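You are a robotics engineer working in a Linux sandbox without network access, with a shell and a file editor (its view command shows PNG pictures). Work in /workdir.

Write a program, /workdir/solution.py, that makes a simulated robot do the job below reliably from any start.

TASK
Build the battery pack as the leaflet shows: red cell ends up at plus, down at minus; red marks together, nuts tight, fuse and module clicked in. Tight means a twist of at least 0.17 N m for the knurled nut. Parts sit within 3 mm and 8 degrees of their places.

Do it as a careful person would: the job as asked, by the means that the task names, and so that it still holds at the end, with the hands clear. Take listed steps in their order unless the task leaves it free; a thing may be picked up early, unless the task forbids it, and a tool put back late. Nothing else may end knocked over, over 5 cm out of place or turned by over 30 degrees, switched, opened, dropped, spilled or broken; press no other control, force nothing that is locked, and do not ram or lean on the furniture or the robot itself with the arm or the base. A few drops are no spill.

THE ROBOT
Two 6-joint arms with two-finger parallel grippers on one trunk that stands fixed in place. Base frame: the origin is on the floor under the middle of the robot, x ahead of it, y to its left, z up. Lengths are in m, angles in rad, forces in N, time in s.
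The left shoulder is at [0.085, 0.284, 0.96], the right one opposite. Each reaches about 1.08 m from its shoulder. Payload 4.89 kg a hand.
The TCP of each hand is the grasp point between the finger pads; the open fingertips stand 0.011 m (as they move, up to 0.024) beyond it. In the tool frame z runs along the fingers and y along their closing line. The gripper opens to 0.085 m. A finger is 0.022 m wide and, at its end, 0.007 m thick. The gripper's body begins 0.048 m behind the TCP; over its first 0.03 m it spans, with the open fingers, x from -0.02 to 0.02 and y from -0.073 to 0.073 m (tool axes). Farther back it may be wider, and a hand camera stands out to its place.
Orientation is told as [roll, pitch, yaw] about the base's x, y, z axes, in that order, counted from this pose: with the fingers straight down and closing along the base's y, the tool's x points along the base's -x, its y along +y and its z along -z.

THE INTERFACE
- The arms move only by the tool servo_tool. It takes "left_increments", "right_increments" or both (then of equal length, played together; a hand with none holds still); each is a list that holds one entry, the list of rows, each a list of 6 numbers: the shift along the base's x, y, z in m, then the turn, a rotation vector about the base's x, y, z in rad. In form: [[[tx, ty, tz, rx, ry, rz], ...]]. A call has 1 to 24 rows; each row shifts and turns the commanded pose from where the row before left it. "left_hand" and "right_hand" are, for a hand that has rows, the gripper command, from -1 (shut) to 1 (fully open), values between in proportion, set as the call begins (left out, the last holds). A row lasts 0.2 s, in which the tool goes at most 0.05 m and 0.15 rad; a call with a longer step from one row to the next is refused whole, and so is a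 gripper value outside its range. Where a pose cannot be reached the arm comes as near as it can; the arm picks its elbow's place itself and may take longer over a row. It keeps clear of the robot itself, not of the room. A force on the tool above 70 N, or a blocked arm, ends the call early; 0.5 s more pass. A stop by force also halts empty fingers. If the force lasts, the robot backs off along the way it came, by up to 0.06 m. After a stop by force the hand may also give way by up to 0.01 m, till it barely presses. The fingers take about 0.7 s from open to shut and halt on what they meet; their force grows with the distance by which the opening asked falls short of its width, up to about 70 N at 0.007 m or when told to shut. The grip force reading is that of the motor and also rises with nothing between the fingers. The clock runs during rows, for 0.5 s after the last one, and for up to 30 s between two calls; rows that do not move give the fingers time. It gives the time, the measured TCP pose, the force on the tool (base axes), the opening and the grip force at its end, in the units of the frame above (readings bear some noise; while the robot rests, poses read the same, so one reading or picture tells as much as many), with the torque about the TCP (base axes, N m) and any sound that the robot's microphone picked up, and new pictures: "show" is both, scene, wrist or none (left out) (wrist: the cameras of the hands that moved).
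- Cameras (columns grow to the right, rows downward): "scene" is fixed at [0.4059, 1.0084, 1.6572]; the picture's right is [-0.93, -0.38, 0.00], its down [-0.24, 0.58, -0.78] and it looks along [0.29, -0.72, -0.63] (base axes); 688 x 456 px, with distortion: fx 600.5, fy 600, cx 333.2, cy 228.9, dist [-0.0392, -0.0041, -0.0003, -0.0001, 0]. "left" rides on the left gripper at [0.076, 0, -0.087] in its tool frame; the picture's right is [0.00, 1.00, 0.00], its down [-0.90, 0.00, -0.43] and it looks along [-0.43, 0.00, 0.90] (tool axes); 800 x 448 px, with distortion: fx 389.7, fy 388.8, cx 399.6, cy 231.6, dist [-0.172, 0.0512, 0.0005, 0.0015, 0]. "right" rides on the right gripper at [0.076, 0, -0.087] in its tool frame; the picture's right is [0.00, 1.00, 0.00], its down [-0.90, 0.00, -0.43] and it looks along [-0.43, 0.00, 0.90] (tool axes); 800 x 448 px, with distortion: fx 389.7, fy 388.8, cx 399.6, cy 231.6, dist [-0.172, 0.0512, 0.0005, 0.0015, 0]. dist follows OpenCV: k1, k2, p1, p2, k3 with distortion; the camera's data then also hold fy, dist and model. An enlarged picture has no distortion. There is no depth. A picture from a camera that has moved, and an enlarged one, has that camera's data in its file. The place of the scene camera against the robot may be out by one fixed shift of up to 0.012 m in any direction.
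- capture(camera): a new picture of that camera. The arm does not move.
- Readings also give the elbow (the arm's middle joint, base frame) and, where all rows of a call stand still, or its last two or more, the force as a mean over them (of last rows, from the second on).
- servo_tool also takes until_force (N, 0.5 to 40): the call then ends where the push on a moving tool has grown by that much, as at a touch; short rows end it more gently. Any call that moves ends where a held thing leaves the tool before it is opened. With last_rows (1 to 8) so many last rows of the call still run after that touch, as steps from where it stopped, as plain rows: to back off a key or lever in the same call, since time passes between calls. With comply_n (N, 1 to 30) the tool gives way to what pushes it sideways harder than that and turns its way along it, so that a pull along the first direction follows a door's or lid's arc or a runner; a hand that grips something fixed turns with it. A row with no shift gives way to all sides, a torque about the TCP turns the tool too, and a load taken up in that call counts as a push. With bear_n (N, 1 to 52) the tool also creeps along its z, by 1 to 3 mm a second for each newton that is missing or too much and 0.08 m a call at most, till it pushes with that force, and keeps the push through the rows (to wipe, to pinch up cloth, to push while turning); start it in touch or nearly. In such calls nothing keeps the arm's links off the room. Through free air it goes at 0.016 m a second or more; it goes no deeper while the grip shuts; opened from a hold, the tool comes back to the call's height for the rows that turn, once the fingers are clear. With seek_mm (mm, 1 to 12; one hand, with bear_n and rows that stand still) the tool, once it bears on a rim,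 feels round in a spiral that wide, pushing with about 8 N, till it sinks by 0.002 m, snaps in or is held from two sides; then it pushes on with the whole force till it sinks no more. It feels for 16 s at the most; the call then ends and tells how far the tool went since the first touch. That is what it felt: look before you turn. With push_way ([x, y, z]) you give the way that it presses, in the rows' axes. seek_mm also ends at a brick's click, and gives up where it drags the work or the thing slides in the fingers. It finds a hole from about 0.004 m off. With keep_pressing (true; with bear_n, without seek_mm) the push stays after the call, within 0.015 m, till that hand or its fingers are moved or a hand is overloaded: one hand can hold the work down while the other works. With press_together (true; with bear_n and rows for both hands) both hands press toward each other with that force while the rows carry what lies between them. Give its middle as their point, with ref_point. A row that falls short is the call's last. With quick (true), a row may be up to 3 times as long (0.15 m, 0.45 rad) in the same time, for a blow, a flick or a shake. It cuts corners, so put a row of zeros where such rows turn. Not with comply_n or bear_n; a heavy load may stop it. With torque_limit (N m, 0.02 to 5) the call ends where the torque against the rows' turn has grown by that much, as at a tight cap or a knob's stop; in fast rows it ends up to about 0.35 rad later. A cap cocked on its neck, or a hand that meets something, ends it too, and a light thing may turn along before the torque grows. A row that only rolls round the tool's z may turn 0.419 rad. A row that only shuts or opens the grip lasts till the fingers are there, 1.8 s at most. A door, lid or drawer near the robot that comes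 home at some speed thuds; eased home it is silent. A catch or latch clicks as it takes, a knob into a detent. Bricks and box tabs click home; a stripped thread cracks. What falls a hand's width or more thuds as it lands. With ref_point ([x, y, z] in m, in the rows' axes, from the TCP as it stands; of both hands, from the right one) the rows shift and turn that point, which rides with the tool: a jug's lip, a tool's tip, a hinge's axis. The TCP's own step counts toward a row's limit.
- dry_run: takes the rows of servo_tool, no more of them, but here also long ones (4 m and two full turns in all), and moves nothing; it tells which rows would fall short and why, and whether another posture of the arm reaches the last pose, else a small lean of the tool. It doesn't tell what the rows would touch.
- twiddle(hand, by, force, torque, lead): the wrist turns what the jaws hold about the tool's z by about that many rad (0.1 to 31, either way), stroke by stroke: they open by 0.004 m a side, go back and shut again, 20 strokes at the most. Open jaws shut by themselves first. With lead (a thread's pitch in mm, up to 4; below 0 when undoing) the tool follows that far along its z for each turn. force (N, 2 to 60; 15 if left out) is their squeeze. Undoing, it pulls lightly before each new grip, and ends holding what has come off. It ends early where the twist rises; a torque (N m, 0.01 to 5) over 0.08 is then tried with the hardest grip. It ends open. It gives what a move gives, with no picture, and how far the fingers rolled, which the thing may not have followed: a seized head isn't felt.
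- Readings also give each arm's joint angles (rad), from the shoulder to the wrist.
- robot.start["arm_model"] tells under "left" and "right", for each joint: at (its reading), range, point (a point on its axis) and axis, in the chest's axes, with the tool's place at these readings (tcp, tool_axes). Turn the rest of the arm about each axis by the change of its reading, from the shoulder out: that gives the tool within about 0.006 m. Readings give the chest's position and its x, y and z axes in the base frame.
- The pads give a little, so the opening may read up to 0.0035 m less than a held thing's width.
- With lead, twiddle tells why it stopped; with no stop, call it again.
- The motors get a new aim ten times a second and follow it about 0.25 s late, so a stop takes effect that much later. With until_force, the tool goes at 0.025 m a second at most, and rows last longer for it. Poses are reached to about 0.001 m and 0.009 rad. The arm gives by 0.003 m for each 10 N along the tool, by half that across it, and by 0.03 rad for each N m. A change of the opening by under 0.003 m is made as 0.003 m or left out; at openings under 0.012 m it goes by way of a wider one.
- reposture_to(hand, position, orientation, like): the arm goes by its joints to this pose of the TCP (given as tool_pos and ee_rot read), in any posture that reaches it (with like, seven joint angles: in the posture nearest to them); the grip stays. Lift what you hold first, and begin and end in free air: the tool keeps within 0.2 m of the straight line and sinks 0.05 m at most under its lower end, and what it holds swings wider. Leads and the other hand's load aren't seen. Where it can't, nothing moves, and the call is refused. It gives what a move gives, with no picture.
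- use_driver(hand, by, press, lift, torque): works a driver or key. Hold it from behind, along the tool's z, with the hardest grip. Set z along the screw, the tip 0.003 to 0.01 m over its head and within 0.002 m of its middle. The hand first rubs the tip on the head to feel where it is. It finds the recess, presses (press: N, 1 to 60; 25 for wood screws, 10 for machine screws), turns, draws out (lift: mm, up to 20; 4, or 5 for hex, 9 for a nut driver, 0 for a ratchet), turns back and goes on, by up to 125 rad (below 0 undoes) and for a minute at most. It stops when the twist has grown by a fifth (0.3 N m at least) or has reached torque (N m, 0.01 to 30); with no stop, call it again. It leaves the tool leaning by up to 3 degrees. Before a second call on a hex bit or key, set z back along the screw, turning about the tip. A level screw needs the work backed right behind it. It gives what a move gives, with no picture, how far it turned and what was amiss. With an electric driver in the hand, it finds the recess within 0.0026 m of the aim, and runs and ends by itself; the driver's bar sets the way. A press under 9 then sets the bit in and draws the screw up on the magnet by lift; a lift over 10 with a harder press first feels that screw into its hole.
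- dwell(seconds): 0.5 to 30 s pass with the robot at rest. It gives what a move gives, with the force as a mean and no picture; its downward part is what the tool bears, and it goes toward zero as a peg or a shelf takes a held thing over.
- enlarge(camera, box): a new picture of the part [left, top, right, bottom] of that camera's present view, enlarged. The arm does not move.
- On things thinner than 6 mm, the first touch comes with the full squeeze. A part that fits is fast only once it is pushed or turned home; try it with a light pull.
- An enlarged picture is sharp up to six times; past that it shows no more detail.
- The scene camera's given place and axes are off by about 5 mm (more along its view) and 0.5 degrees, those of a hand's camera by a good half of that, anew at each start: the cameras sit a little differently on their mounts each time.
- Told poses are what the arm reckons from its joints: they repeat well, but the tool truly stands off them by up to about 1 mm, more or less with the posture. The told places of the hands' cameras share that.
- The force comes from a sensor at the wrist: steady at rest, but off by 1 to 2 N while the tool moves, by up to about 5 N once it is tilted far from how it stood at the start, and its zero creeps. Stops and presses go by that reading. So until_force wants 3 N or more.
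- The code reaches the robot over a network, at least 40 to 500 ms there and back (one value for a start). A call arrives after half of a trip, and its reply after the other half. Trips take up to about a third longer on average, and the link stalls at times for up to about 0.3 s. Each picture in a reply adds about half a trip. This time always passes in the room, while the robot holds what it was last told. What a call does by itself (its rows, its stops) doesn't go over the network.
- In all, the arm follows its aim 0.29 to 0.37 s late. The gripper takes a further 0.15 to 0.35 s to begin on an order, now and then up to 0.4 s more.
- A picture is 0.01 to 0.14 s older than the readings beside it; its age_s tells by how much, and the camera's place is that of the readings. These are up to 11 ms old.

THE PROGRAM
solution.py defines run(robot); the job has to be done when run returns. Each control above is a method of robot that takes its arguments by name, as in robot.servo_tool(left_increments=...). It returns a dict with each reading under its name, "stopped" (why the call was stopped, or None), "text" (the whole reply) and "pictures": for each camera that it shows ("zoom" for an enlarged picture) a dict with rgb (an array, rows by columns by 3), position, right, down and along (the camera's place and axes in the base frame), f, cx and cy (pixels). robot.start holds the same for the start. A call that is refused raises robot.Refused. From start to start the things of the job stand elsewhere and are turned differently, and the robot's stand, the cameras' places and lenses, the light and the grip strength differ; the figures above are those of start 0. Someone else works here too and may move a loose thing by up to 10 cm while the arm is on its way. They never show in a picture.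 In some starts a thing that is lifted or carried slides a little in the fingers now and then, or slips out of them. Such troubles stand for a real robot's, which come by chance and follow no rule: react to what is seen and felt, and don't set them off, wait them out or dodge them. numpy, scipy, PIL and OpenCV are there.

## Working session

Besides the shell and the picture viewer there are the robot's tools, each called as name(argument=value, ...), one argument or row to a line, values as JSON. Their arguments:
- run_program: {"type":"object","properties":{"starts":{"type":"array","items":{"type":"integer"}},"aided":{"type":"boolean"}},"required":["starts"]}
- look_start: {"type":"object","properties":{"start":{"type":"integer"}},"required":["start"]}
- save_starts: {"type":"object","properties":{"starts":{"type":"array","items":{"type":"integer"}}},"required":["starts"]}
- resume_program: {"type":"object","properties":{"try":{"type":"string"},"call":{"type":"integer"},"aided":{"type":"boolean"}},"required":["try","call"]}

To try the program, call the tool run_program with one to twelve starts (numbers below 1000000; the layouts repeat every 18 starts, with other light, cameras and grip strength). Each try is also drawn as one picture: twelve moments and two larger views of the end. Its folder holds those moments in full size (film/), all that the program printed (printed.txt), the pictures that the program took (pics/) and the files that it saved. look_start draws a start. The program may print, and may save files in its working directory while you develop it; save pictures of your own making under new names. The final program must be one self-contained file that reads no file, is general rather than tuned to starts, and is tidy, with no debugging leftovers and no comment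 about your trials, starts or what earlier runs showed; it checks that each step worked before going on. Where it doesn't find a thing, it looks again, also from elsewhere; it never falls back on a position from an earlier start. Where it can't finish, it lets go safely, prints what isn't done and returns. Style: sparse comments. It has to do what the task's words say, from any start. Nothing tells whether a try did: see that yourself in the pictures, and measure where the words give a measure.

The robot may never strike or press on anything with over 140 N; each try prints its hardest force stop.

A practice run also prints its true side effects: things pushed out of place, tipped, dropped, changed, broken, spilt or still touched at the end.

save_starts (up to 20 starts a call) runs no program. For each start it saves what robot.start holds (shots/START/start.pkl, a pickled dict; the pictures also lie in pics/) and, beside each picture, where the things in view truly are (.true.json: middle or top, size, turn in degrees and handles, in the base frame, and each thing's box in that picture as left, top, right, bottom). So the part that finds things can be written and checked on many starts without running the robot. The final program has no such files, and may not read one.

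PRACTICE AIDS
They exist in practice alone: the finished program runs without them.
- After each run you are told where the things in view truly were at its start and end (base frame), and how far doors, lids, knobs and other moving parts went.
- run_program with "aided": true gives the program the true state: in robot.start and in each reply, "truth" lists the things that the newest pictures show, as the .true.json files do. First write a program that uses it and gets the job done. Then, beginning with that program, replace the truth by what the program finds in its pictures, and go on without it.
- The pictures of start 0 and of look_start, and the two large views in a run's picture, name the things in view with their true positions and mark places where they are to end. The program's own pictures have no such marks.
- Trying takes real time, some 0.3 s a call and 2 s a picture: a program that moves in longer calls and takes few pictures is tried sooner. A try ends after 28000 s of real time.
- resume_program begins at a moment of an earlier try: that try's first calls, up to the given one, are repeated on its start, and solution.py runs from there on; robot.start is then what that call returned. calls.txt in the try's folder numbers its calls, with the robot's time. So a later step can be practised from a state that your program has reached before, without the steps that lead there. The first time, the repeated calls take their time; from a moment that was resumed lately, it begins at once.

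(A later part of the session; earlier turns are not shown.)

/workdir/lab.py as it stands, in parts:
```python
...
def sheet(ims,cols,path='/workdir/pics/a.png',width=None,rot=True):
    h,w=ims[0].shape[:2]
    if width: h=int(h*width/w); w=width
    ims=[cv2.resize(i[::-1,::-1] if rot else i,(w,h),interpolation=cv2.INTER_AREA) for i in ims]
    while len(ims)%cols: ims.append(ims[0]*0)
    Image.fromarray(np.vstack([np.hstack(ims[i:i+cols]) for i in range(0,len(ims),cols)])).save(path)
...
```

run_program(
  starts=[217,219,222,228,232,233],
)

```text
start 217: the program ran to its end; ended at 1431 s after 652 calls; force stops 0; side effects: none; picture: runs/060_start217/film.png
truly, at the start (base frame, m): battery cell middle [0.65, 0.29, 0.785], turned -115.0 degrees; battery cell middle [0.65, 0.235, 0.785], turned -90.0 degrees; battery cell middle [0.65, 0.18, 0.785], turned -65.0 degrees; battery cell middle [0.661, 0.101, 0.785], turned 94.0 degrees; battery cell middle [0.69, 0.318, 0.785], turned 18.0 degrees; battery cell middle [0.742, 0.233, 0.785], turned 113.0 degrees; battery cell middle [0.698, 0.154, 0.785], turned 18.0 degrees; battery cell middle [0.701, 0.052, 0.785], turned -103.0 degrees; nylon sleeve middle [0.718, 0.104, 0.763], turned -92.0 degrees; side guard middle [0.861, -0.195, 0.788], turned -90.0 degrees; nylon sleeve middle [0.613, 0.311, 0.763], turned 61.0 degrees; side guard middle [0.861, -0.325, 0.788], turned -90.0 degrees; cell spacer middle [0.785, -0.26, 0.768], turned -90.0 degrees; contact plate middle [0.668, -0.26, 0.768], turned -90.0 degrees; knurled nut middle [0.659, 0.051, 0.756], turned -125.0 degrees; knurled nut middle [0.607, 0.226, 0.756], turned 121.0 degrees
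truly, at the end (base frame, m): battery cell middle [0.801, -0.07, 0.789], turned 129.0 degrees; battery cell middle [0.757, -0.069, 0.789], turned -34.0 degrees; nylon sleeve middle [0.779, -0.098, 0.791], turned -77.0 degrees; side guard middle [0.74, -0.03, 0.789], turned -91.0 degrees; nylon sleeve middle [0.781, 0.038, 0.791], turned 60.0 degrees; cell spacer middle [0.78, -0.03, 0.814], turned -90.0 degrees; contact plate middle [0.78, -0.03, 0.834], turned -91.0 degrees; knurled nut middle [0.779, -0.098, 0.835], turned 67.0 degrees; knurled nut middle [0.78, 0.038, 0.835], turned 27.0 degrees; blade fuse middle [0.783, -0.001, 0.849], turned 84.0 degrees; balance module middle [0.78, -0.048, 0.854], turned 89.0 degrees
The battery pack is built.

start 219: the program ran to its end; ended at 1468 s after 672 calls; force stops 0; side effects: none; picture: runs/060_start219/film.png
truly, at the start (base frame, m): battery cell middle [0.656, 0.376, 0.785], turned 0.0 degrees; battery cell middle [0.7, 0.335, 0.785], turned -90.0 degrees; battery cell middle [0.7, 0.28, 0.785], turned -65.0 degrees; battery cell middle [0.721, 0.242, 0.785], turned 178.0 degrees; battery cell middle [0.771, 0.426, 0.785], turned -10.0 degrees; battery cell middle [0.76, 0.335, 0.785], turned -65.0 degrees; battery cell middle [0.76, 0.28, 0.785], turned -115.0 degrees; battery cell middle [0.759, 0.197, 0.785], turned -74.0 degrees; nylon sleeve middle [0.866, 0.358, 0.763], turned 37.0 degrees; side guard middle [0.911, -0.095, 0.788], turned -90.0 degrees; nylon sleeve middle [0.656, 0.17, 0.763], turned -146.0 degrees; side guard middle [0.911, -0.225, 0.788], turned -90.0 degrees; cell spacer middle [0.835, -0.16, 0.768], turned -90.0 degrees; contact plate middle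 [0.715, -0.128, 0.768], turned 99.0 degrees; knurled nut middle [0.882, 0.47, 0.751], turned 177.0 degrees; knurled nut middle [0.706, 0.156, 0.756], turned -162.0 degrees
truly, at the end (base frame, m): battery cell middle [0.851, 0.031, 0.789], turned 167.0 degrees; battery cell middle [0.807, 0.031, 0.789], turned -124.0 degrees; nylon sleeve middle [0.829, 0.002, 0.791], turned 38.0 degrees; side guard middle [0.79, 0.07, 0.789], turned -90.0 degrees; side guard middle [0.87, 0.07, 0.789], turned -90.0 degrees; cell spacer middle [0.83, 0.07, 0.814], turned -90.0 degrees; contact plate middle [0.829, 0.07, 0.834], turned -90.0 degrees; knurled nut middle [0.83, 0.002, 0.835], turned 27.0 degrees; knurled nut middle [0.83, 0.138, 0.835], turned -166.0 degrees; blade fuse middle [0.83, 0.092, 0.848], turned 91.0 degrees; balance module middle [0.83, 0.051, 0.854], turned 90.0 degrees
The battery pack is built.

start 222: the program ran to its end; ended at 1614 s after 682 calls; force stops 0; side effects: none; picture: runs/060_start222/film.png
truly, at the start (base frame, m): battery cell middle [0.659, 0.485, 0.75], turned 0.0 degrees; battery cell middle [0.659, 0.332, 0.785], turned 163.0 degrees; battery cell middle [0.671, 0.28, 0.785], turned -176.0 degrees; battery cell middle [0.7, 0.225, 0.785], turned -115.0 degrees; battery cell middle [0.744, 0.425, 0.785], turned -31.0 degrees; battery cell middle [0.766, 0.359, 0.785], turned 86.0 degrees; battery cell middle [0.76, 0.28, 0.785], turned -115.0 degrees; battery cell middle [0.782, 0.181, 0.785], turned -2.0 degrees; nylon sleeve middle [0.744, 0.163, 0.763], turned -58.0 degrees; side guard middle [0.911, -0.095, 0.788], turned -90.0 degrees; nylon sleeve middle [0.87, 0.227, 0.763], turned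 92.0 degrees; side guard middle [0.911, -0.225, 0.788], turned -90.0 degrees; cell spacer middle [0.835, -0.16, 0.768], turned -90.0 degrees; contact plate middle [0.718, -0.16, 0.768], turned -90.0 degrees; knurled nut middle [0.811, 0.331, 0.759], turned 62.0 degrees; knurled nut middle [0.718, -0.043, 0.756], turned 105.0 degrees
truly, at the end (base frame, m): battery cell middle [0.852, 0.03, 0.789], turned -28.0 degrees; battery cell middle [0.808, 0.031, 0.789], turned -18.0 degrees; battery cell middle [0.808, 0.108, 0.789], turned -58.0 degrees; nylon sleeve middle [0.831, 0.137, 0.791], turned 0.0 degrees; side guard middle [0.79, 0.07, 0.789], turned -90.0 degrees; nylon sleeve middle [0.831, 0.002, 0.791], turned 91.0 degrees; side guard middle [0.87, 0.069, 0.789], turned -90.0 degrees; cell spacer middle [0.83, 0.069, 0.814], turned -90.0 degrees; contact plate middle [0.83, 0.069, 0.834], turned -90.0 degrees; knurled nut middle [0.831, 0.002, 0.835], turned 117.0 degrees; knurled nut middle [0.831, 0.138, 0.835], turned 47.0 degrees; blade fuse middle [0.83, 0.09, 0.848], turned 90.0 degrees; balance module middle [0.831, 0.049, 0.854], turned 90.0 degrees
While putting in the nut at y 68: the left arm was stopped: stopped in row 11 (left hand): the held thing left the tool; the commanded pose is now the measured one.
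While putting in the nut at y -68: the fingers missed the nut.
The battery pack is built.

start 228: the program ran to its end; ended at 1903 s after 777 calls; force stops 0; side effects: none; picture: runs/060_start228/film.png
truly, at the start (base frame, m): battery cell middle [0.609, 0.301, 0.785], turned 136.0 degrees; battery cell middle [0.65, 0.235, 0.785], turned -90.0 degrees; battery cell middle [0.608, 0.215, 0.785], turned 135.0 degrees; battery cell middle [0.612, 0.095, 0.785], turned -133.0 degrees; battery cell middle [0.675, 0.3, 0.785], turned -68.0 degrees; battery cell middle [0.71, 0.235, 0.785], turned -65.0 degrees; battery cell middle [0.748, 0.18, 0.785], turned 103.0 degrees; battery cell middle [0.749, 0.131, 0.785], turned 71.0 degrees; nylon sleeve middle [0.627, 0.003, 0.763], turned 155.0 degrees; side guard middle [0.861, -0.195, 0.788], turned -90.0 degrees; nylon sleeve middle [0.835, 0.261, 0.763], turned 30.0 degrees; side guard middle [0.861, -0.325, 0.788], turned -90.0 degrees; cell spacer middle [0.785, -0.26, 0.768], turned -90.0 degrees; contact plate middle [0.668, -0.26, 0.768], turned -90.0 degrees; knurled nut middle [0.834, 0.3, 0.756], turned 118.0 degrees; knurled nut middle [0.733, 0.378, 0.746], turned -106.0 degrees
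truly, at the end (base frame, m): battery cell middle [0.757, -0.07, 0.789], turned 13.0 degrees; battery cell middle [0.801, 0.009, 0.789], turned 43.0 degrees; nylon sleeve middle [0.779, 0.037, 0.791], turned 155.0 degrees; side guard middle [0.819, -0.03, 0.789], turned -90.0 degrees; nylon sleeve middle [0.779, -0.098, 0.791], turned 29.0 degrees; side guard middle [0.739, -0.03, 0.789], turned 90.0 degrees; cell spacer middle [0.779, -0.03, 0.814], turned -90.0 degrees; contact plate middle [0.779, -0.03, 0.834], turned -90.0 degrees; knurled nut middle [0.78, 0.038, 0.835], turned 17.0 degrees; knurled nut middle [0.779, -0.098, 0.835], turned 154.0 degrees; blade fuse middle [0.779, -0.009, 0.849], turned 90.0 degrees; balance module middle [0.779, -0.049, 0.854], turned 89.0 degrees
While putting in the nut at y 68: the nut does not bite and is to be turned over.
The battery pack is built.

start 232: the program ran to its end; ended at 1359 s after 628 calls; force stops 0; side effects: none; picture: runs/060_start232/film.png
truly, at the start (base frame, m): battery cell middle [0.76, 0.494, 0.75], turned 1.0 degrees; battery cell middle [0.764, 0.365, 0.785], turned -144.0 degrees; battery cell middle [0.709, 0.344, 0.785], turned 93.0 degrees; battery cell middle [0.75, 0.225, 0.785], turned -115.0 degrees; battery cell middle [0.81, 0.421, 0.785], turned -145.0 degrees; battery cell middle [0.84, 0.371, 0.785], turned -56.0 degrees; battery cell middle [0.81, 0.28, 0.785], turned -115.0 degrees; battery cell middle [0.833, 0.207, 0.785], turned -85.0 degrees; nylon sleeve middle [0.711, 0.139, 0.763], turned -60.0 degrees; side guard middle [0.961, -0.095, 0.788], turned -90.0 degrees; nylon sleeve middle [0.749, 0.075, 0.763], turned 41.0 degrees;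 side guard middle [0.961, -0.225, 0.788], turned -90.0 degrees; cell spacer middle [0.885, -0.16, 0.768], turned -90.0 degrees; contact plate middle [0.768, -0.16, 0.768], turned -90.0 degrees; knurled nut middle [0.714, 0.098, 0.756], turned 110.0 degrees; knurled nut middle [0.895, 0.459, 0.751], turned 47.0 degrees
truly, at the end (base frame, m): battery cell middle [0.858, 0.031, 0.789], turned 56.0 degrees; battery cell middle [0.902, 0.108, 0.789], turned -147.0 degrees; battery cell middle [0.858, 0.109, 0.789], turned -161.0 degrees; nylon sleeve middle [0.88, 0.138, 0.791], turned -46.0 degrees; side guard middle [0.839, 0.069, 0.789], turned -90.0 degrees; nylon sleeve middle [0.88, 0.001, 0.791], turned 39.0 degrees; side guard middle [0.92, 0.07, 0.789], turned -90.0 degrees; cell spacer middle [0.879, 0.069, 0.814], turned -90.0 degrees; contact plate middle [0.879, 0.069, 0.834], turned -90.0 degrees; knurled nut middle [0.88, 0.138, 0.835], turned 39.0 degrees; knurled nut middle [0.88, 0.002, 0.835], turned -135.0 degrees; blade fuse middle [0.879, 0.091, 0.85], turned 90.0 degrees; balance module middle [0.879, 0.05, 0.854], turned 90.0 degrees
The battery pack is built.

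start 233: the program ran to its end; ended at 2649 s after 1088 calls; force stops 0; side effects: none; picture: runs/060_start233/film.png
truly, at the start (base frame, m): battery cell middle [0.657, 0.288, 0.785], turned -55.0 degrees; battery cell middle [0.65, 0.185, 0.785], turned -90.0 degrees; battery cell middle [0.623, 0.074, 0.785], turned -111.0 degrees; battery cell middle [0.648, 0.032, 0.785], turned 0.0 degrees; battery cell middle [0.704, 0.282, 0.785], turned -15.0 degrees; battery cell middle [0.723, 0.16, 0.785], turned 95.0 degrees; battery cell middle [0.729, 0.112, 0.785], turned -45.0 degrees; battery cell middle [0.734, 0.035, 0.785], turned 123.0 degrees; nylon sleeve middle [0.61, 0.203, 0.763], turned 140.0 degrees; side guard middle [0.861, -0.245, 0.788], turned -90.0 degrees; nylon sleeve middle [0.826, 0.059, 0.763], turned -125.0 degrees; side guard middle [0.861, -0.375, 0.788], turned -90.0 degrees; cell spacer middle [0.784, -0.354, 0.767], turned 86.0 degrees; contact plate middle [0.668, -0.31, 0.768], turned -90.0 degrees; knurled nut middle [0.797, 0.311, 0.751], turned 171.0 degrees; knurled nut middle [0.608, 0.268, 0.756], turned 165.0 degrees
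truly, at the end (base frame, m): battery cell middle [0.758, -0.118, 0.789], turned -23.0 degrees; nylon sleeve middle [0.78, -0.011, 0.791], turned 156.0 degrees; side guard middle [0.74, -0.079, 0.789], turned -90.0 degrees; cell spacer middle [0.779, -0.079, 0.814], turned -90.0 degrees; contact plate middle [0.779, -0.079, 0.834], turned -90.0 degrees; knurled nut middle [0.78, -0.147, 0.835], turned 104.0 degrees; knurled nut middle [0.78, -0.011, 0.835], turned -16.0 degrees; blade fuse middle [0.779, -0.058, 0.848], turned 90.0 degrees; balance module middle [0.78, -0.098, 0.854], turned 90.0 degrees
While putting in the cell at x -22, y -13: the right arm was stopped: stopped in row 8 (right hand): the held thing left the tool; the commanded pose is now the measured one.
While putting in the cell at x 22, y 13: the right arm was stopped: stopped in row 3 (right hand): the held thing left the tool; the commanded pose is now the measured one.
While putting in the nut at y -68: the right arm was stopped: stopped in row 3 (right hand): the held thing left the tool; the commanded pose is now the measured one.
While putting in the nut at y -68: the nut does not bite and is to be turned over.
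While putting in the nut at y -68: the right arm was stopped: stopped in row 15 (right hand): the held thing left the tool; the commanded pose is now the measured one.
While putting in the nut at y -68: the nut does not bite and is to be turned over.
While putting in the nut at y -68: the fingers missed the nut.
The battery pack is built.
```

View /workdir/runs/060_start217/film.png

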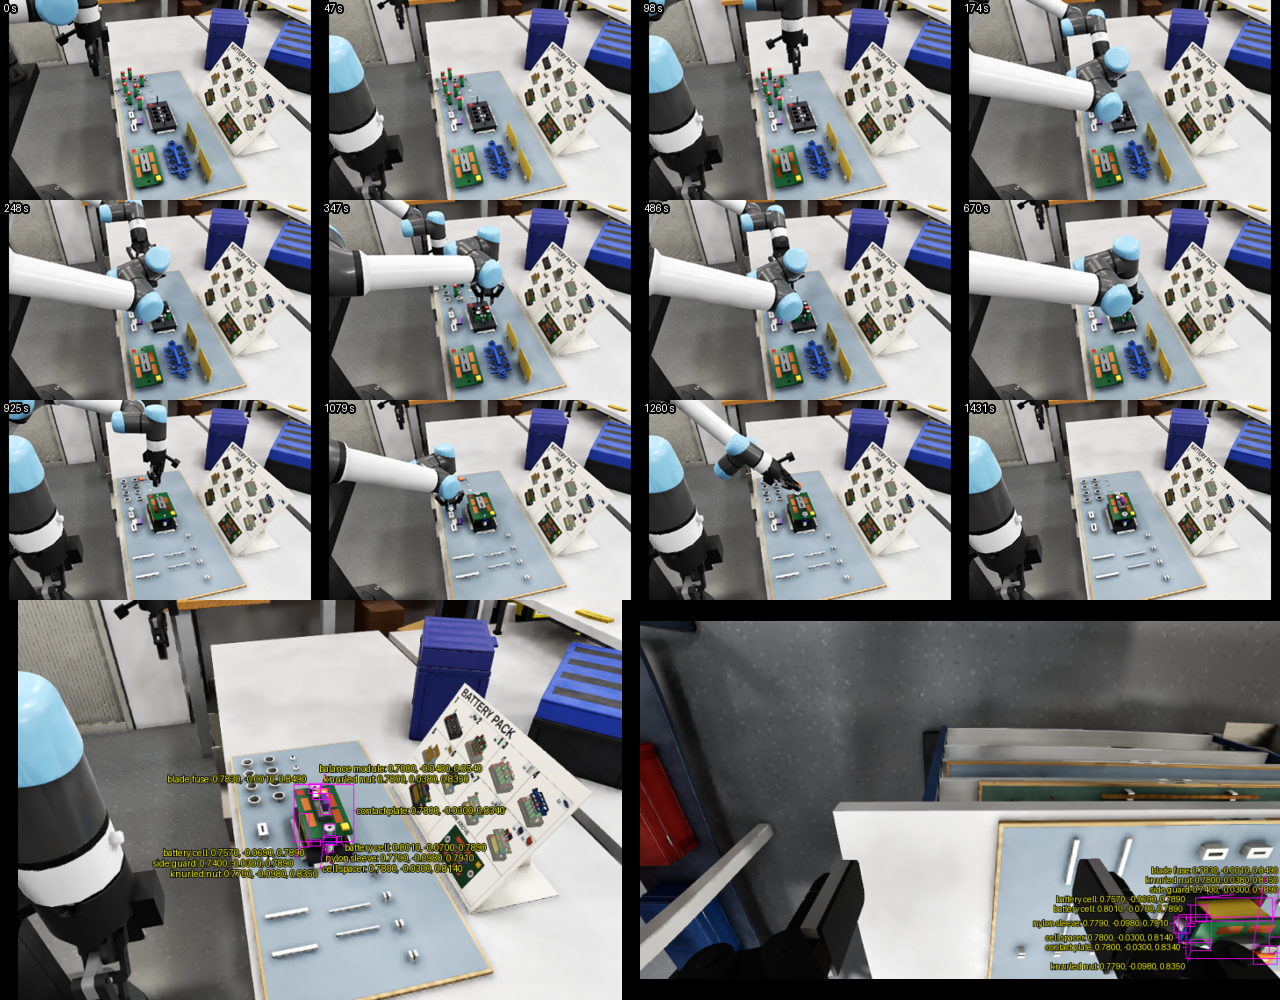

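```bash
cd /workdir; tail -50 runs/060_start217/calls.txt | tr '\n' ';'; ls runs/060_start217/pics | grep png | tail -20; ls runs/060_start217 runs/060_start217/film
```

```text
603 1321.1 s servo_tool;604 1322.7 s servo_tool;605 1322.9 s enlarge;606 1328.1 s servo_tool;607 1328.2 s enlarge;608 1331.0 s servo_tool;609 1333.0 s servo_tool;610 1336.2 s servo_tool;611 1339.4 s servo_tool;612 1342.7 s servo_tool;613 1344.5 s servo_tool;614 1350.7 s servo_tool;615 1354.9 s servo_tool;616 1355.1 s capture;617 1356.7 s servo_tool;618 1359.9 s servo_tool;619 1362.2 s servo_tool;620 1363.7 s servo_tool;621 1367.1 s servo_tool;622 1367.3 s capture;623 1369.2 s servo_tool;624 1372.6 s servo_tool;625 1374.0 s servo_tool;626 1375.8 s servo_tool;627 1375.9 s capture;628 1379.8 s servo_tool;629 1380.0 s capture;630 1381.5 s servo_tool;631 1384.5 s servo_tool;632 1386.7 s servo_tool;633 1388.0 s servo_tool;634 1393.5 s servo_tool;635 1393.6 s capture;636 1396.3 s servo_tool;637 1397.7 s servo_tool;638 1400.1 s servo_tool;639 1400.3 s capture;640 1405.7 s servo_tool;641 1405.8 s enlarge;642 1409.9 s servo_tool;643 1411.8 s servo_tool;644 1413.2 s servo_tool;645 1414.6 s servo_tool;646 1417.8 s servo_tool;647 1421.1 s servo_tool;648 1423.3 s servo_tool;649 1425.0 s servo_tool;650 1425.2 s capture;651 1427.0 s servo_tool;652 1431.3 s servo_tool;540_right.png
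547_right.png
552_right.png
624_right.png
626_left.png
635_left.png
640_left.png
642_zoom.png
654_left.png
656_zoom.png
659_zoom.png
662_zoom.png
671_right.png
677_right.png
682_right.png
684_right.png
690_right.png
695_right.png
697_zoom.png
706_right.png
runs/060_start217:
calls.txt
film
film.png
pics
printed.txt
solution.py

runs/060_start217/film:
00_0s.png
01_47s.png
02_98s.png
03_174s.png
04_248s.png
05_347s.png
06_486s.png
07_670s.png
08_925s.png
09_1079s.png
10_1260s.png
11_1431s.png
```

```bash
cd /workdir && python3 - <<'E'
from lab import *
d='runs/060_start217/pics/'
names=['640_left','642_zoom','654_left','656_zoom','659_zoom','662_zoom','695_right','697_zoom','706_right']
ims=[cv2.resize(np.array(Image.open(d+n+'.png').convert('RGB')),(800,448)) for n in names]
for im,n in zip(ims,names): 
    im[:]=im[::-1,::-1].copy(); cv2.putText(im,n,(10,30),0,1,(0,255,255),2)
sheet(ims[:6],2,width=800,rot=False); sheet(ims[6:],2,path='/workdir/pics/b.png',width=800,rot=False)
E
sed -n 570,604p runs/060_start217/calls.txt | tr '\n' ';'
```

```text
570 1235.8 s servo_tool;571 1235.9 s capture;572 1239.6 s servo_tool;573 1239.8 s capture;574 1242.1 s servo_tool;575 1245.3 s servo_tool;576 1247.5 s servo_tool;577 1249.0 s servo_tool;578 1253.2 s servo_tool;579 1258.9 s servo_tool;580 1259.9 s servo_tool;581 1260.1 s capture;582 1263.4 s servo_tool;583 1264.8 s servo_tool;584 1266.3 s servo_tool;585 1268.7 s servo_tool;586 1268.8 s capture;587 1273.6 s servo_tool;588 1273.8 s enlarge;589 1277.4 s servo_tool;590 1279.0 s servo_tool;591 1280.5 s servo_tool;592 1281.7 s servo_tool;593 1282.9 s servo_tool;594 1300.3 s servo_tool;595 1301.5 s servo_tool;596 1304.7 s servo_tool;597 1308.0 s servo_tool;598 1309.4 s servo_tool;599 1310.9 s servo_tool;600 1311.0 s capture;601 1314.4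 s servo_tool;602 1314.6 s enlarge;603 1321.1 s servo_tool;604 1322.7 s servo_tool;
```

View /workdir/pics/a.png

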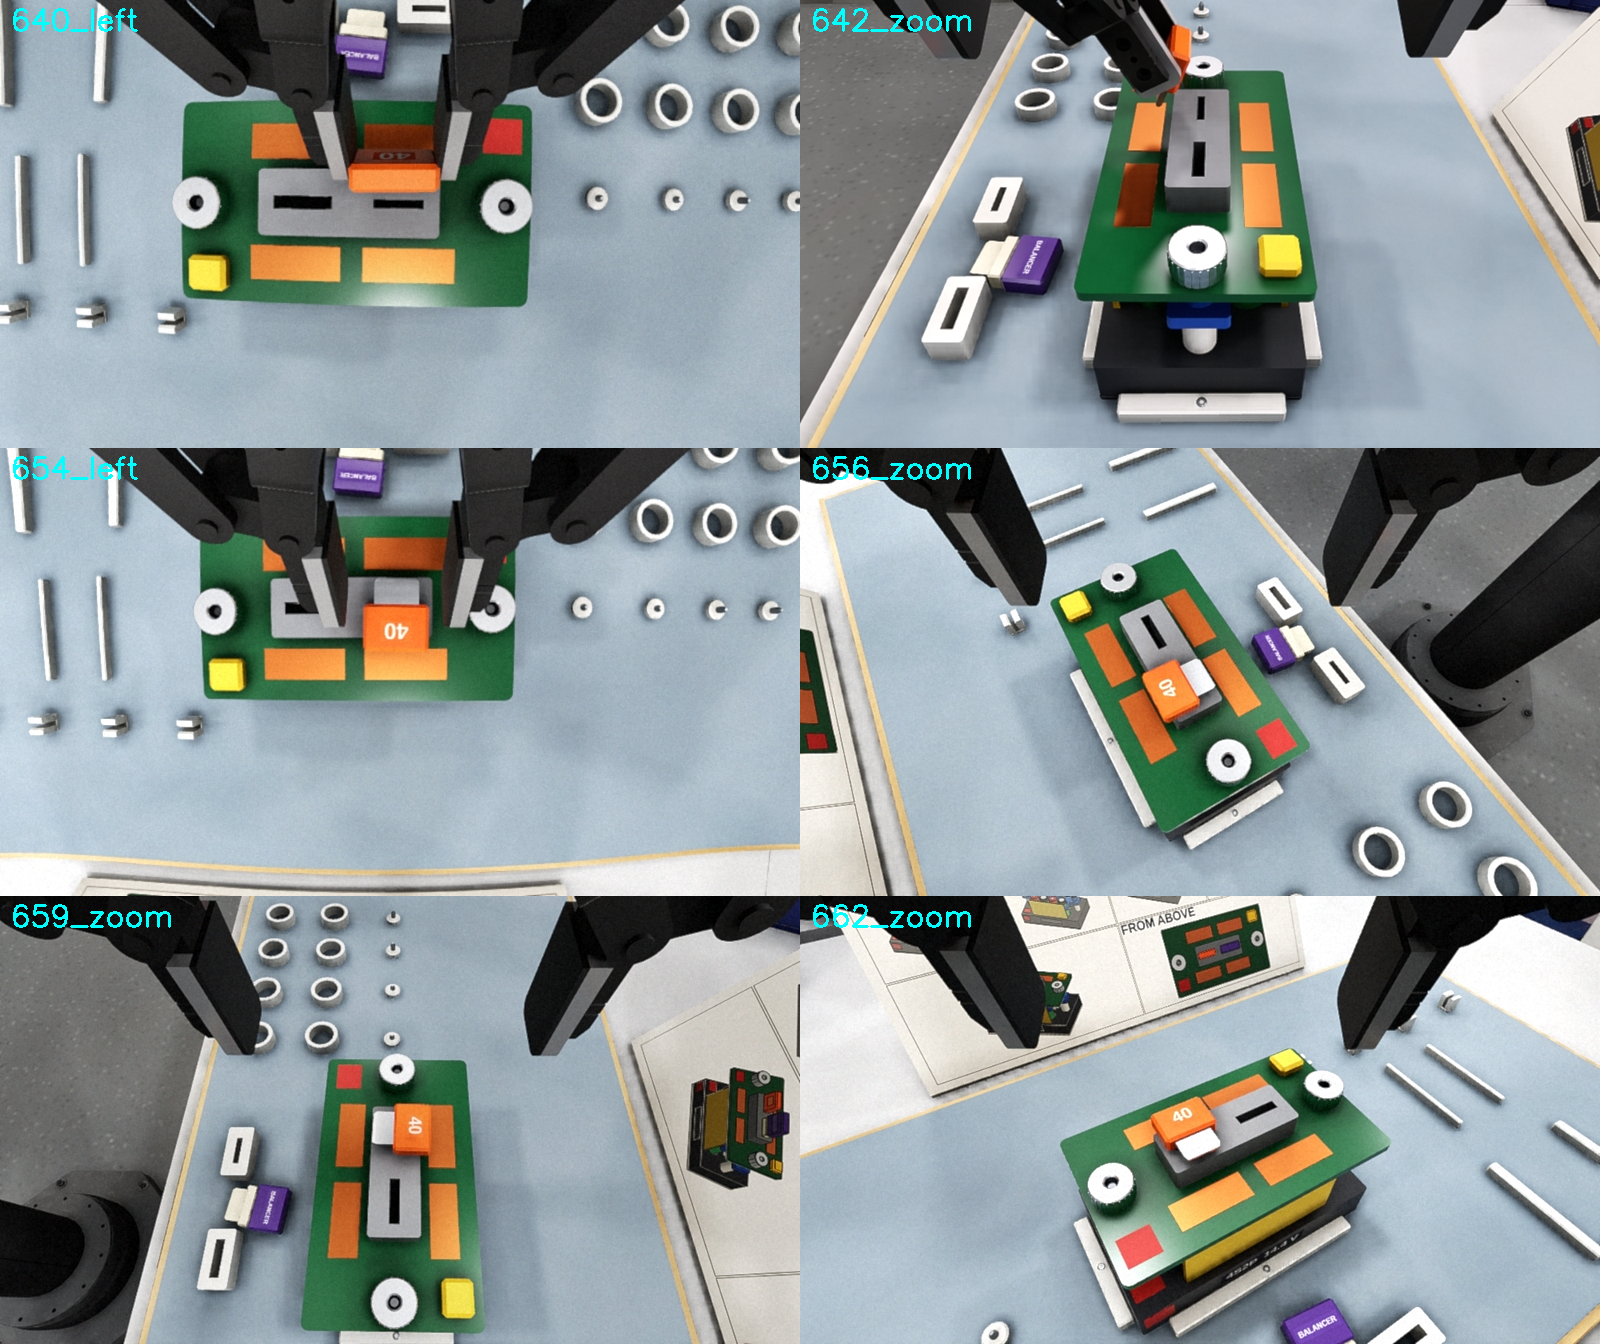

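View /workdir/pics/b.png

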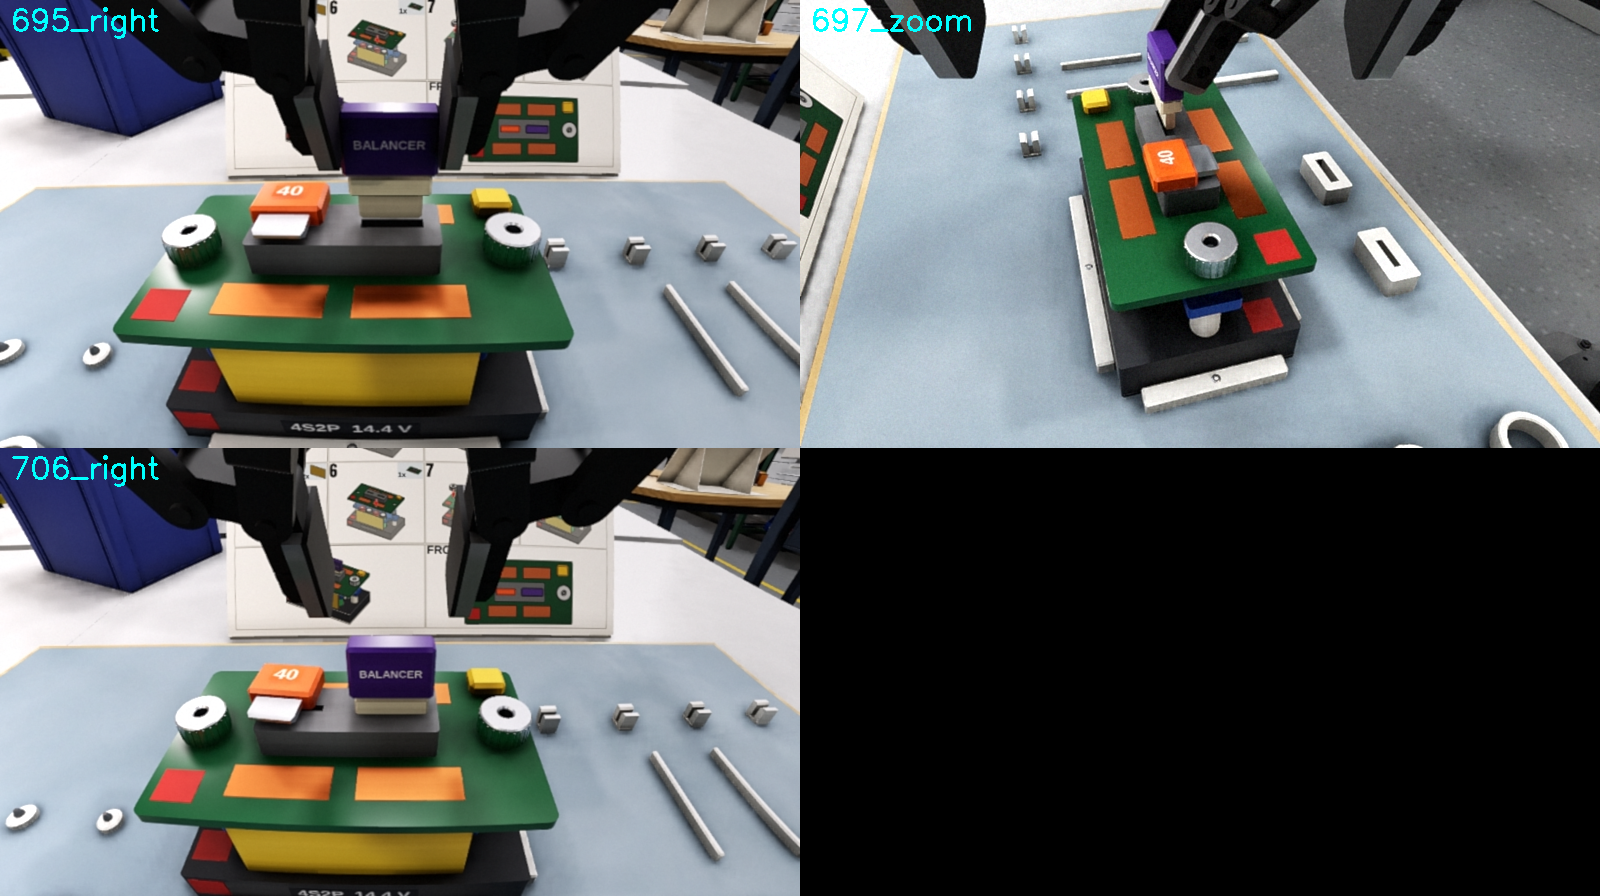

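```bash
cd /workdir && sed -n 60,140p lab.py; cat t72.py; cat runs/060_start217/pics/642_zoom.json; cat src/30_vision.py
```

```text
        def deriv(n,f):
            p2=build(**{**dims,n:dims[n]+1e-2}); D=np.zeros_like(f[0])
            for i in np.unique(f[4]):
                m=f[4]==i; V=pieces[i].points; dV=(p2[i].points-V)/1e-2
                D[m]=np.c_[f[0][m],np.ones(m.sum())]@np.linalg.lstsq(np.c_[V,np.ones(len(V))],dV,rcond=1e-9)[0]
            return D
        dP=[[np.array([deriv(n,f) for n in names]) for f in fs] for fs in found]
        def res(x):
            o=[]
            for k,((vs,_),p) in enumerate(zip(items,poses)):
                P=nudge(p,x[len(names)+6*k:][:6]*1e-3*[1,1,1,20,20,20])
                for v,f,D in zip(vs,found[k],dP[k]): o.append(misses(P,v,(f[0]+np.tensordot(x[:len(names)],D,1),f[1],f[2]))*f[3]/MM)
            return np.concatenate(o+[x*prior*.3])
        r=least_squares(res,np.zeros(len(names)+6*len(items)),loss='cauchy',f_scale=max(reach*.2,.08),max_nfev=12)
        dims={n:dims[n]+d for n,d in zip(names,r.x)}; poses=[nudge(p,r.x[len(names)+6*k:][:6]*1e-3*[1,1,1,20,20,20]) for k,p in enumerate(poses)]
    print('median',np.median(np.abs(r.fun)).round(3),{n:round(float(d),2) for n,d in dims.items()},[(between(a[1],p)/MM) for a,p in zip(items,poses)])
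    return dims,poses
def load_view(path,arm,opening):
    """a picture of a run, as the arm would have made it: (view, tool pose)"""
    pic=json.load(open(path+'.json')); pic=pic.get('camera',pic) if isinstance(pic.get('camera'),dict) else pic
    pic['rgb']=np.array(Image.open(path+'.png').convert('RGB')); pic['position']=np.array(pic['position'])+arm.bias
    for k in('right','along','down'): pic[k]=np.array(pic[k])
    v=View(pic,arm.correction); tool=v.told@inverse(arm.mount); v.blockers=[(finger_pieces(opening*MM),tool)]
    return v,tool
def last_ck(run,built=None):
    for c in sorted(glob.glob(f'runs/{run}/ck*.pkl'),key=lambda f:int(f.split('ck')[-1][:-4]))[::-1]:
        job=restore(None,c)
        if built is None or len(job.built)==built: return job
def topview(job,centre,half=.15,extra=(),scale=2):
    t=Terrain(job.pack,job.things()+list(extra)); h=t.maps[TIGHT]; i,j=((np.array(centre[:2])-t.corner)/MM).astype(int); n=int(half/MM)
    im=np.clip((h[max(i-n,0):i+n,j-n:j+n]-.735)/.13,0,1)**.5
    return cv2.resize(cv2.applyColorMap((im*255).astype(np.uint8),cv2.COLORMAP_TURBO)[...,::-1],None,fx=scale,fy=scale,interpolation=cv2.INTER_NEAREST)
def pic_of(run,n):
    calls=[int(l.split()[0]) for l in open(f'runs/{run}/calls.txt') if 'capture' in l or 'enlarge' in l]
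    fs=[f for f in sorted(glob.glob(f'runs/{run}/pics/*.png'),key=lambda f:int(os.path.basename(f).split('_')[0])) if not os.path.basename(f).startswith('000')]
    return fs[calls.index(n)-len(calls)]
from lab import *
run=sys.argv[1]; a,b=map(int,sys.argv[2:4])
rows=[l.split() for l in open(f'runs/{run}/calls.txt') if l.split()[0].isdigit()]
out=''
for p,r in zip(rows,rows[1:]):
    n=int(r[0])
    if a<=n<=b:
        if r[3] in('capture','enlarge'):
            j=json.load(open(pic_of(run,n)[:-4]+'.json')); j=j.get('camera') if isinstance(j.get('camera'),dict) else j
            out+=f"\n{n} {r[1]} {os.path.basename(pic_of(run,n))[4:9]} {np.round(np.array(j['position'])*1000).astype(int)} {np.round(j['along'][2],2)}:"
        else: out+=' %.1f'%(float(r[1])-float(p[1]))
print(out)
{"position": [0.7816, -0.2522, 1.0114], "right": [-1.0, 0.0011, 0.004], "down": [0.0038, 0.6373, 0.7706], "along": [-0.0016, 0.7707, -0.6373], "f": 589.0, "cx": 388.8, "cy": 285.5, "age_s": 0.09}

# ---------------------------------------------------------------- pictures and model fitting

CONTRAST = {name: np.array(weights, np.float32) for name, weights in {
    'light': (.33, .33, .33), 'dark': (-.33, -.33, -.33), 'red': (.8, -.6, -.2), 'green': (-.7, 1, -.3),
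    'blue': (-.9, 0, .9), 'yellow': (.4, .4, -.8), 'orange': (.8, -.2, -.6), 'purple': (.3, -.9, .6)}.items()}


class View:
    def __init__(self, picture, correction=np.eye(4), blockers=()):
        self.rgb = np.ascontiguousarray(picture['rgb'])
        self.told = frame(picture['position'], picture['right'], picture['along'])
        self.pose = self.told @ correction
        self.focal = np.array([picture['f'], picture.get('fy', picture['f'])])
        self.middle = np.array([picture['cx'], picture['cy']])
        self.dist = np.array(picture.get('dist', np.zeros(5)), float)
        self.size = np.array(self.rgb.shape[1::-1])
        self.blockers = list(blockers)
        self.smooth = cv2.GaussianBlur(self.rgb.astype(np.float32), (0, 0), 0.8)
        self.maps = {}

    @property
    def eye(self):
        return self.pose[:3, 3]

    def project(self, points, pose=None):
        local = apply(inverse(self.pose if pose is None else pose), points)
        depth = np.maximum(local[..., 2], 1e-3)
        x, y = local[..., 0] / depth, local[..., 1] / depth
        k1, k2, p1, p2, k3 = self.dist
        r2 = np.minimum(x * x + y * y, 4.0)
        gain = 1 + r2 * (k1 + r2 * (k2 + r2 * k3))
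        return self.middle + self.focal * np.stack([x * gain + 2 * p1 * x * y + p2 * (r2 + 2 * x * x),
                                                    y * gain + 2 * p2 * x * y + p1 * (r2 + 2 * y * y)], -1)

    def ray(self, pixel):
        wanted = (np.asarray(pixel, float) - self.middle) / self.focal
        xy = wanted
        for _ in range(12):
            r2 = xy @ xy
            xy = wanted / (1 + r2 * (self.dist[0] + r2 * self.dist[1]))
        return unit(self.pose[:3, :3] @ np.r_[xy, 1])

    def on_level(self, pixel, z):
        ray = self.ray(pixel)
        return self.eye + ray * (z - self.eye[2]) / min(ray[2], -1e-3)

    def inside(self, pixels, border=2):
        return ((pixels >= border) & (pixels <= self.size - 1 - border)).all(-1)

    def pixel_size(self, point):
        return max((point - self.eye) @ self.pose[:3, 2], 1e-3) / self.focal[0]

    def shows(self, points, others=()):
        return self.inside(self.project(points)) & in_sight(self.eye, points, [*self.blockers, *others])


def sample(image, pixels):
    flat = pixels.reshape(-1, 2).astype(np.float32)
    count = len(flat)
    flat = np.resize(flat, (-(-count // 512), 512, 2))
    values = cv2.remap(image, flat, None, cv2.INTER_LINEAR, borderMode=cv2.BORDER_REPLICATE)
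    return values.reshape(-1, *image.shape[2:])[:count].reshape(*pixels.shape[:-1], *image.shape[2:])


def hidden(pieces, eye, points):
    out = np.zeros(len(points), bool)
    rays = points - eye
    rays /= np.linalg.norm(rays, axis=1, keepdims=True)
    for piece in pieces:
        if piece.planes is not None:
            to = piece.centre - eye
            near = ~out & (to @ to - (rays @ to) ** 2 < piece.radius ** 2)
            if near.any():
                out[near] = piece.hides(eye, points[near])
    return out


def in_sight(eye, points, things):
    seen = np.ones(len(points), bool)
    for pieces, pose in things:
        back = inverse(pose)
        seen &= ~hidden(pieces, apply(back, eye), apply(back, points))
    return seen


def outline(pieces, pose, view, others=()):
    """Visible contour points of a model in its own frame, with image normals and the piece of each."""
    eye = apply(inverse(pose), view.eye)
    scale = view.pixel_size(pose[:3, 3])
    found = []
    for index, piece in enumerate(pieces):
        if piece.colour is None or piece.facing is not None and unit(eye - piece.centre) @ piece.facing < 0.2:
            continue
        pixels = view.project(apply(pose, piece.points))
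        ring = cv2.convexHull(pixels.astype(np.float32), returnPoints=False)[:, 0]
        after = np.roll(ring, -1)
        edges = pixels[after] - pixels[ring]
        lengths = np.linalg.norm(edges, axis=1) + 1e-9
        ends = np.cumsum(lengths)
        count = int(np.clip(ends[-1] * scale / (2 * MM), 12, 70))
        at = (np.arange(count) + 0.5) * ends[-1] / count
        k = np.searchsorted(ends, at)
        share = (1 - (ends[k] - at) / lengths[k])[:, None]
        points = piece.points[ring[k]] * (1 - share) + piece.points[after[k]] * share
        normals = np.c_[edges[k, 1], -edges[k, 0]] / lengths[k, None]
        normals *= np.sign(((pixels[ring[k]] - pixels.mean(0)) * normals).sum(1, keepdims=True))
        found.append(np.c_[points, normals, np.full(count, index)])
    if not found:
        return np.zeros((0, 3)), np.zeros((0, 2)), np.zeros(0, int)
    found = np.vstack(found)
    found = found[view.shows(apply(pose, found[:, :3]), [(pieces, pose), *others])]
    return found[:, :3], found[:, 3:5], found[:, 5].astype(int)


def match(pieces, pose, view, reach, others=()):
    """Looks across the model's contours for the picture's edges, up to reach (m) away."""
    points, normals, index = outline(pieces, pose, view, others)
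    if not len(points):
        return points, normals, np.zeros((0, 2)), np.zeros(0), index
    pixels = view.project(apply(pose, points))
    span = max(reach / view.pixel_size(pose[:3, 3]), 2.0)
    step = max(0.5, span / 14)
    steps = np.arange(-int(span / step) - 2, int(span / step) + 3) * step
    along = normals[:, ::-1] * [1, -1]
    lines = pixels[:, None] + normals[:, None] * steps[:, None]
    profile = sum(sample(view.smooth, lines + side * along[:, None]) for side in (-1.5, 0, 1.5)) / 3
    fall = (profile[:, :-2] - profile[:, 2:]) / (2 * step) ** 0.5
    strength = np.linalg.norm(fall, axis=2) / 1.7
    for i in np.unique(index):
        if pieces[i].colour in CONTRAST:
            mine = index == i
            strength[mine] = np.sqrt(np.maximum(fall[mine] @ CONTRAST[pieces[i].colour], 0) * strength[mine])
    inner = strength[:, 1:-1]
    peak = (inner >= strength[:, :-2]) & (inner >= strength[:, 2:])
    best = (peak * np.sqrt(inner) * np.exp(-0.7 * (steps[2:-2] / span) ** 2)).argmax(1) + 1
    rows = np.arange(len(best))
    before, top, after = (strength[rows, best + k] for k in (-1, 0, 1))
    offset = steps[best + 1] + step * np.clip((before - after) / np.minimum(2 * (before - 2 * top + after), -1e-6), -.5, .5)
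    weight = np.clip((top - 1.5) / 4, 0, 1) * peak[rows, best - 1]
    return points, normals, pixels + normals * offset[:, None], weight, index


def misses(pose, view, found, camera=None):
    points, normals, edges = found[:3]
    return ((view.project(apply(pose, points), camera) - edges) * normals).sum(1) * view.pixel_size(pose[:3, 3])


def improved(errors, weight, state, softs, noise):
    """One robust Gauss-Newton step. The state is in units of its own doubt."""
    error, ones = errors(state), np.eye(len(state))
    slope = np.stack([(errors(state + 1e-3 * e) - error) / 1e-3 for e in ones], 1)
    change = 0 * state
    for soft in softs:
        w = weight / (1 + ((error + slope @ change) / soft) ** 2) ** 2 / (noise + soft) ** 2
        change = -np.linalg.solve(slope.T * w @ slope + ones, slope.T * w @ error + state)
    return state + change


def fit(pieces, guess, views, spread, reach=4 * MM, axes=np.eye(3), others=()):
    """Refines a pose on the pictures' edges. spread: its doubt along and about the axes (mm, degrees).

    Gives the pose and the share of the contour that the pictures bear out."""
    basis = np.kron(np.eye(2), axes) * np.r_[np.array(spread[:3]) * MM, np.radians(spread[3:])]
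    state = np.zeros(6)
    fine = max((0.3 if len(views) == 1 else 0.5) * MM, 0.8 * np.mean([view.pixel_size(guess[:3, 3]) for view in views]))
    for width in np.geomspace(max(reach, 2 * fine), 2 * fine, 5):
        pose = nudge(guess, basis @ state)
        found = [match(pieces, pose, view, width, others) for view in views]
        weight = np.concatenate([f[3] for f in found])
        if weight.sum() < 6:
            return guess, 0.0

        def errors(s):
            moved = nudge(guess, basis @ s)
            return np.concatenate([misses(moved, view, f) for view, f in zip(views, found)])

        state = improved(errors, weight, state, np.geomspace(0.6 * width, max(0.15 * width, fine / 2), 6), 4 * fine)
    return nudge(guess, basis @ state), float(np.mean(weight * (np.abs(errors(state)) < fine * 1.3)))
```

```bash
cd /workdir && ls runs/060_start217/pics | grep png | tr '\n' ' '; echo; tail -75 runs/060_start232/calls.txt | tr '\n' ';'; ls runs/060_start232/pics | grep png | tail -14 | tr '\n' ' '; grep -n "FUSE\|MODULE" src/20_parts.py
```

```text
000_left.png 000_right.png 000_scene.png 004_left.png 007_left.png 009_left.png 012_left.png 014_left.png 017_left.png 021_left.png 025_right.png 028_right.png 030_right.png 033_right.png 035_right.png 039_right.png 043_left.png 045_left.png 048_left.png 050_left.png 053_left.png 055_left.png 059_right.png 061_right.png 064_right.png 066_right.png 069_right.png 077_left.png 088_right.png 097_right.png 102_right.png 110_right.png 112_right.png 120_left.png 130_right.png 139_right.png 142_right.png 147_right.png 149_right.png 156_right.png 161_right.png 169_right.png 171_left.png 179_left.png 185_left.png 191_left.png 193_left.png 201_right.png 210_left.png 219_left.png 222_left.png 226_left.png 229_left.png 236_right.png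 245_left.png 254_left.png 259_left.png 266_left.png 269_left.png 275_left.png 280_left.png 285_left.png 287_left.png 293_left.png 298_left.png 306_left.png 308_left.png 314_left.png 319_left.png 327_left.png 330_right.png 336_right.png 342_right.png 349_right.png 351_right.png 357_right.png 363_right.png 368_right.png 370_right.png 378_right.png 380_zoom.png 386_right.png 393_right.png 402_right.png 408_right.png 410_zoom.png 416_right.png 423_right.png 426_zoom.png 428_zoom.png 430_zoom.png 438_right.png 445_right.png 450_right.png 457_right.png 459_left.png 467_left.png 472_left.png 537_left.png 540_right.png 547_right.png 552_right.png 624_right.png 626_left.png 635_left.png 640_left.png 642_zoom.png 654_left.png 656_zoom.png 659_zoom.png 662_zoom.png 671_right.png 677_right.png 682_right.png 684_right.png 690_right.png 695_right.png 697_zoom.png 706_right.png 
554 1198.0 s servo_tool;555 1199.5 s servo_tool;556 1199.7 s capture;557 1206.1 s servo_tool;558 1206.3 s capture;559 1208.3 s servo_tool;560 1211.5 s servo_tool;561 1213.5 s servo_tool;562 1215.0 s servo_tool;563 1217.3 s servo_tool;564 1217.5 s capture;565 1219.2 s servo_tool;566 1223.8 s servo_tool;567 1225.1 s servo_tool;568 1227.2 s servo_tool;569 1227.4 s capture;570 1230.3 s servo_tool;571 1230.4 s capture;572 1232.5 s servo_tool;573 1235.5 s servo_tool;574 1237.7 s servo_tool;575 1238.9 s servo_tool;576 1244.7 s servo_tool;577 1244.9 s capture;578 1247.2 s servo_tool;579 1248.6 s servo_tool;580 1250.0 s servo_tool;581 1252.4 s servo_tool;582 1252.6 s capture;583 1257.6 s servo_tool;584 1257.8 s enlarge;585 1262.0 s servo_tool;586 1263.6 s servo_tool;587 1265.0 s servo_tool;588 1266.2 s servo_tool;589 1269.4 s servo_tool;590 1272.6 s servo_tool;591 1274.8 s servo_tool;592 1276.4 s servo_tool;593 1276.6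 s capture;594 1281.5 s servo_tool;595 1285.3 s servo_tool;596 1285.5 s capture;597 1287.6 s servo_tool;598 1290.8 s servo_tool;599 1293.0 s servo_tool;600 1294.4 s servo_tool;601 1300.2 s servo_tool;602 1303.0 s servo_tool;603 1303.2 s capture;604 1305.8 s servo_tool;605 1307.2 s servo_tool;606 1308.6 s servo_tool;607 1311.0 s servo_tool;608 1311.2 s capture;609 1316.2 s servo_tool;610 1316.3 s enlarge;611 1320.0 s servo_tool;612 1321.7 s servo_tool;613 1323.1 s servo_tool;614 1324.5 s servo_tool;615 1325.9 s servo_tool;616 1329.1 s servo_tool;617 1332.2 s servo_tool;618 1334.0 s servo_tool;619 1335.7 s servo_tool;620 1335.9 s capture;621 1338.2 s servo_tool;622 1340.1 s servo_tool;623 1343.5 s servo_tool;624 1346.7 s servo_tool;625 1349.9 s servo_tool;626 1351.5 s servo_tool;627 1352.9 s servo_tool;628 1358.7 s servo_tool;608_left.png 610_left.png 616_left.png 621_left.png 623_left.png 630_left.png 635_left.png 637_zoom.png 646_left.png 649_right.png 656_right.png 662_right.png 664_zoom.png 674_right.png 129:FUSE = Part('fuse', [box((-5, 5), (-14.5, 14.5), (0, 21), 'orange', 1.8), blade(1.5, 10)], [rest(5, 90)], [rest(5, 90)],
133:MODULE = Part('module', [box((-6, 6), (-17, 17), (8, 32), 'purple', 1.8), box((-6, 6), (-15, 15), (0, 8), 'any', 1), blade(2, 12)],
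138:PLAIN, PLUGS = (SLEEVE, NUT), (FUSE, MODULE)
```

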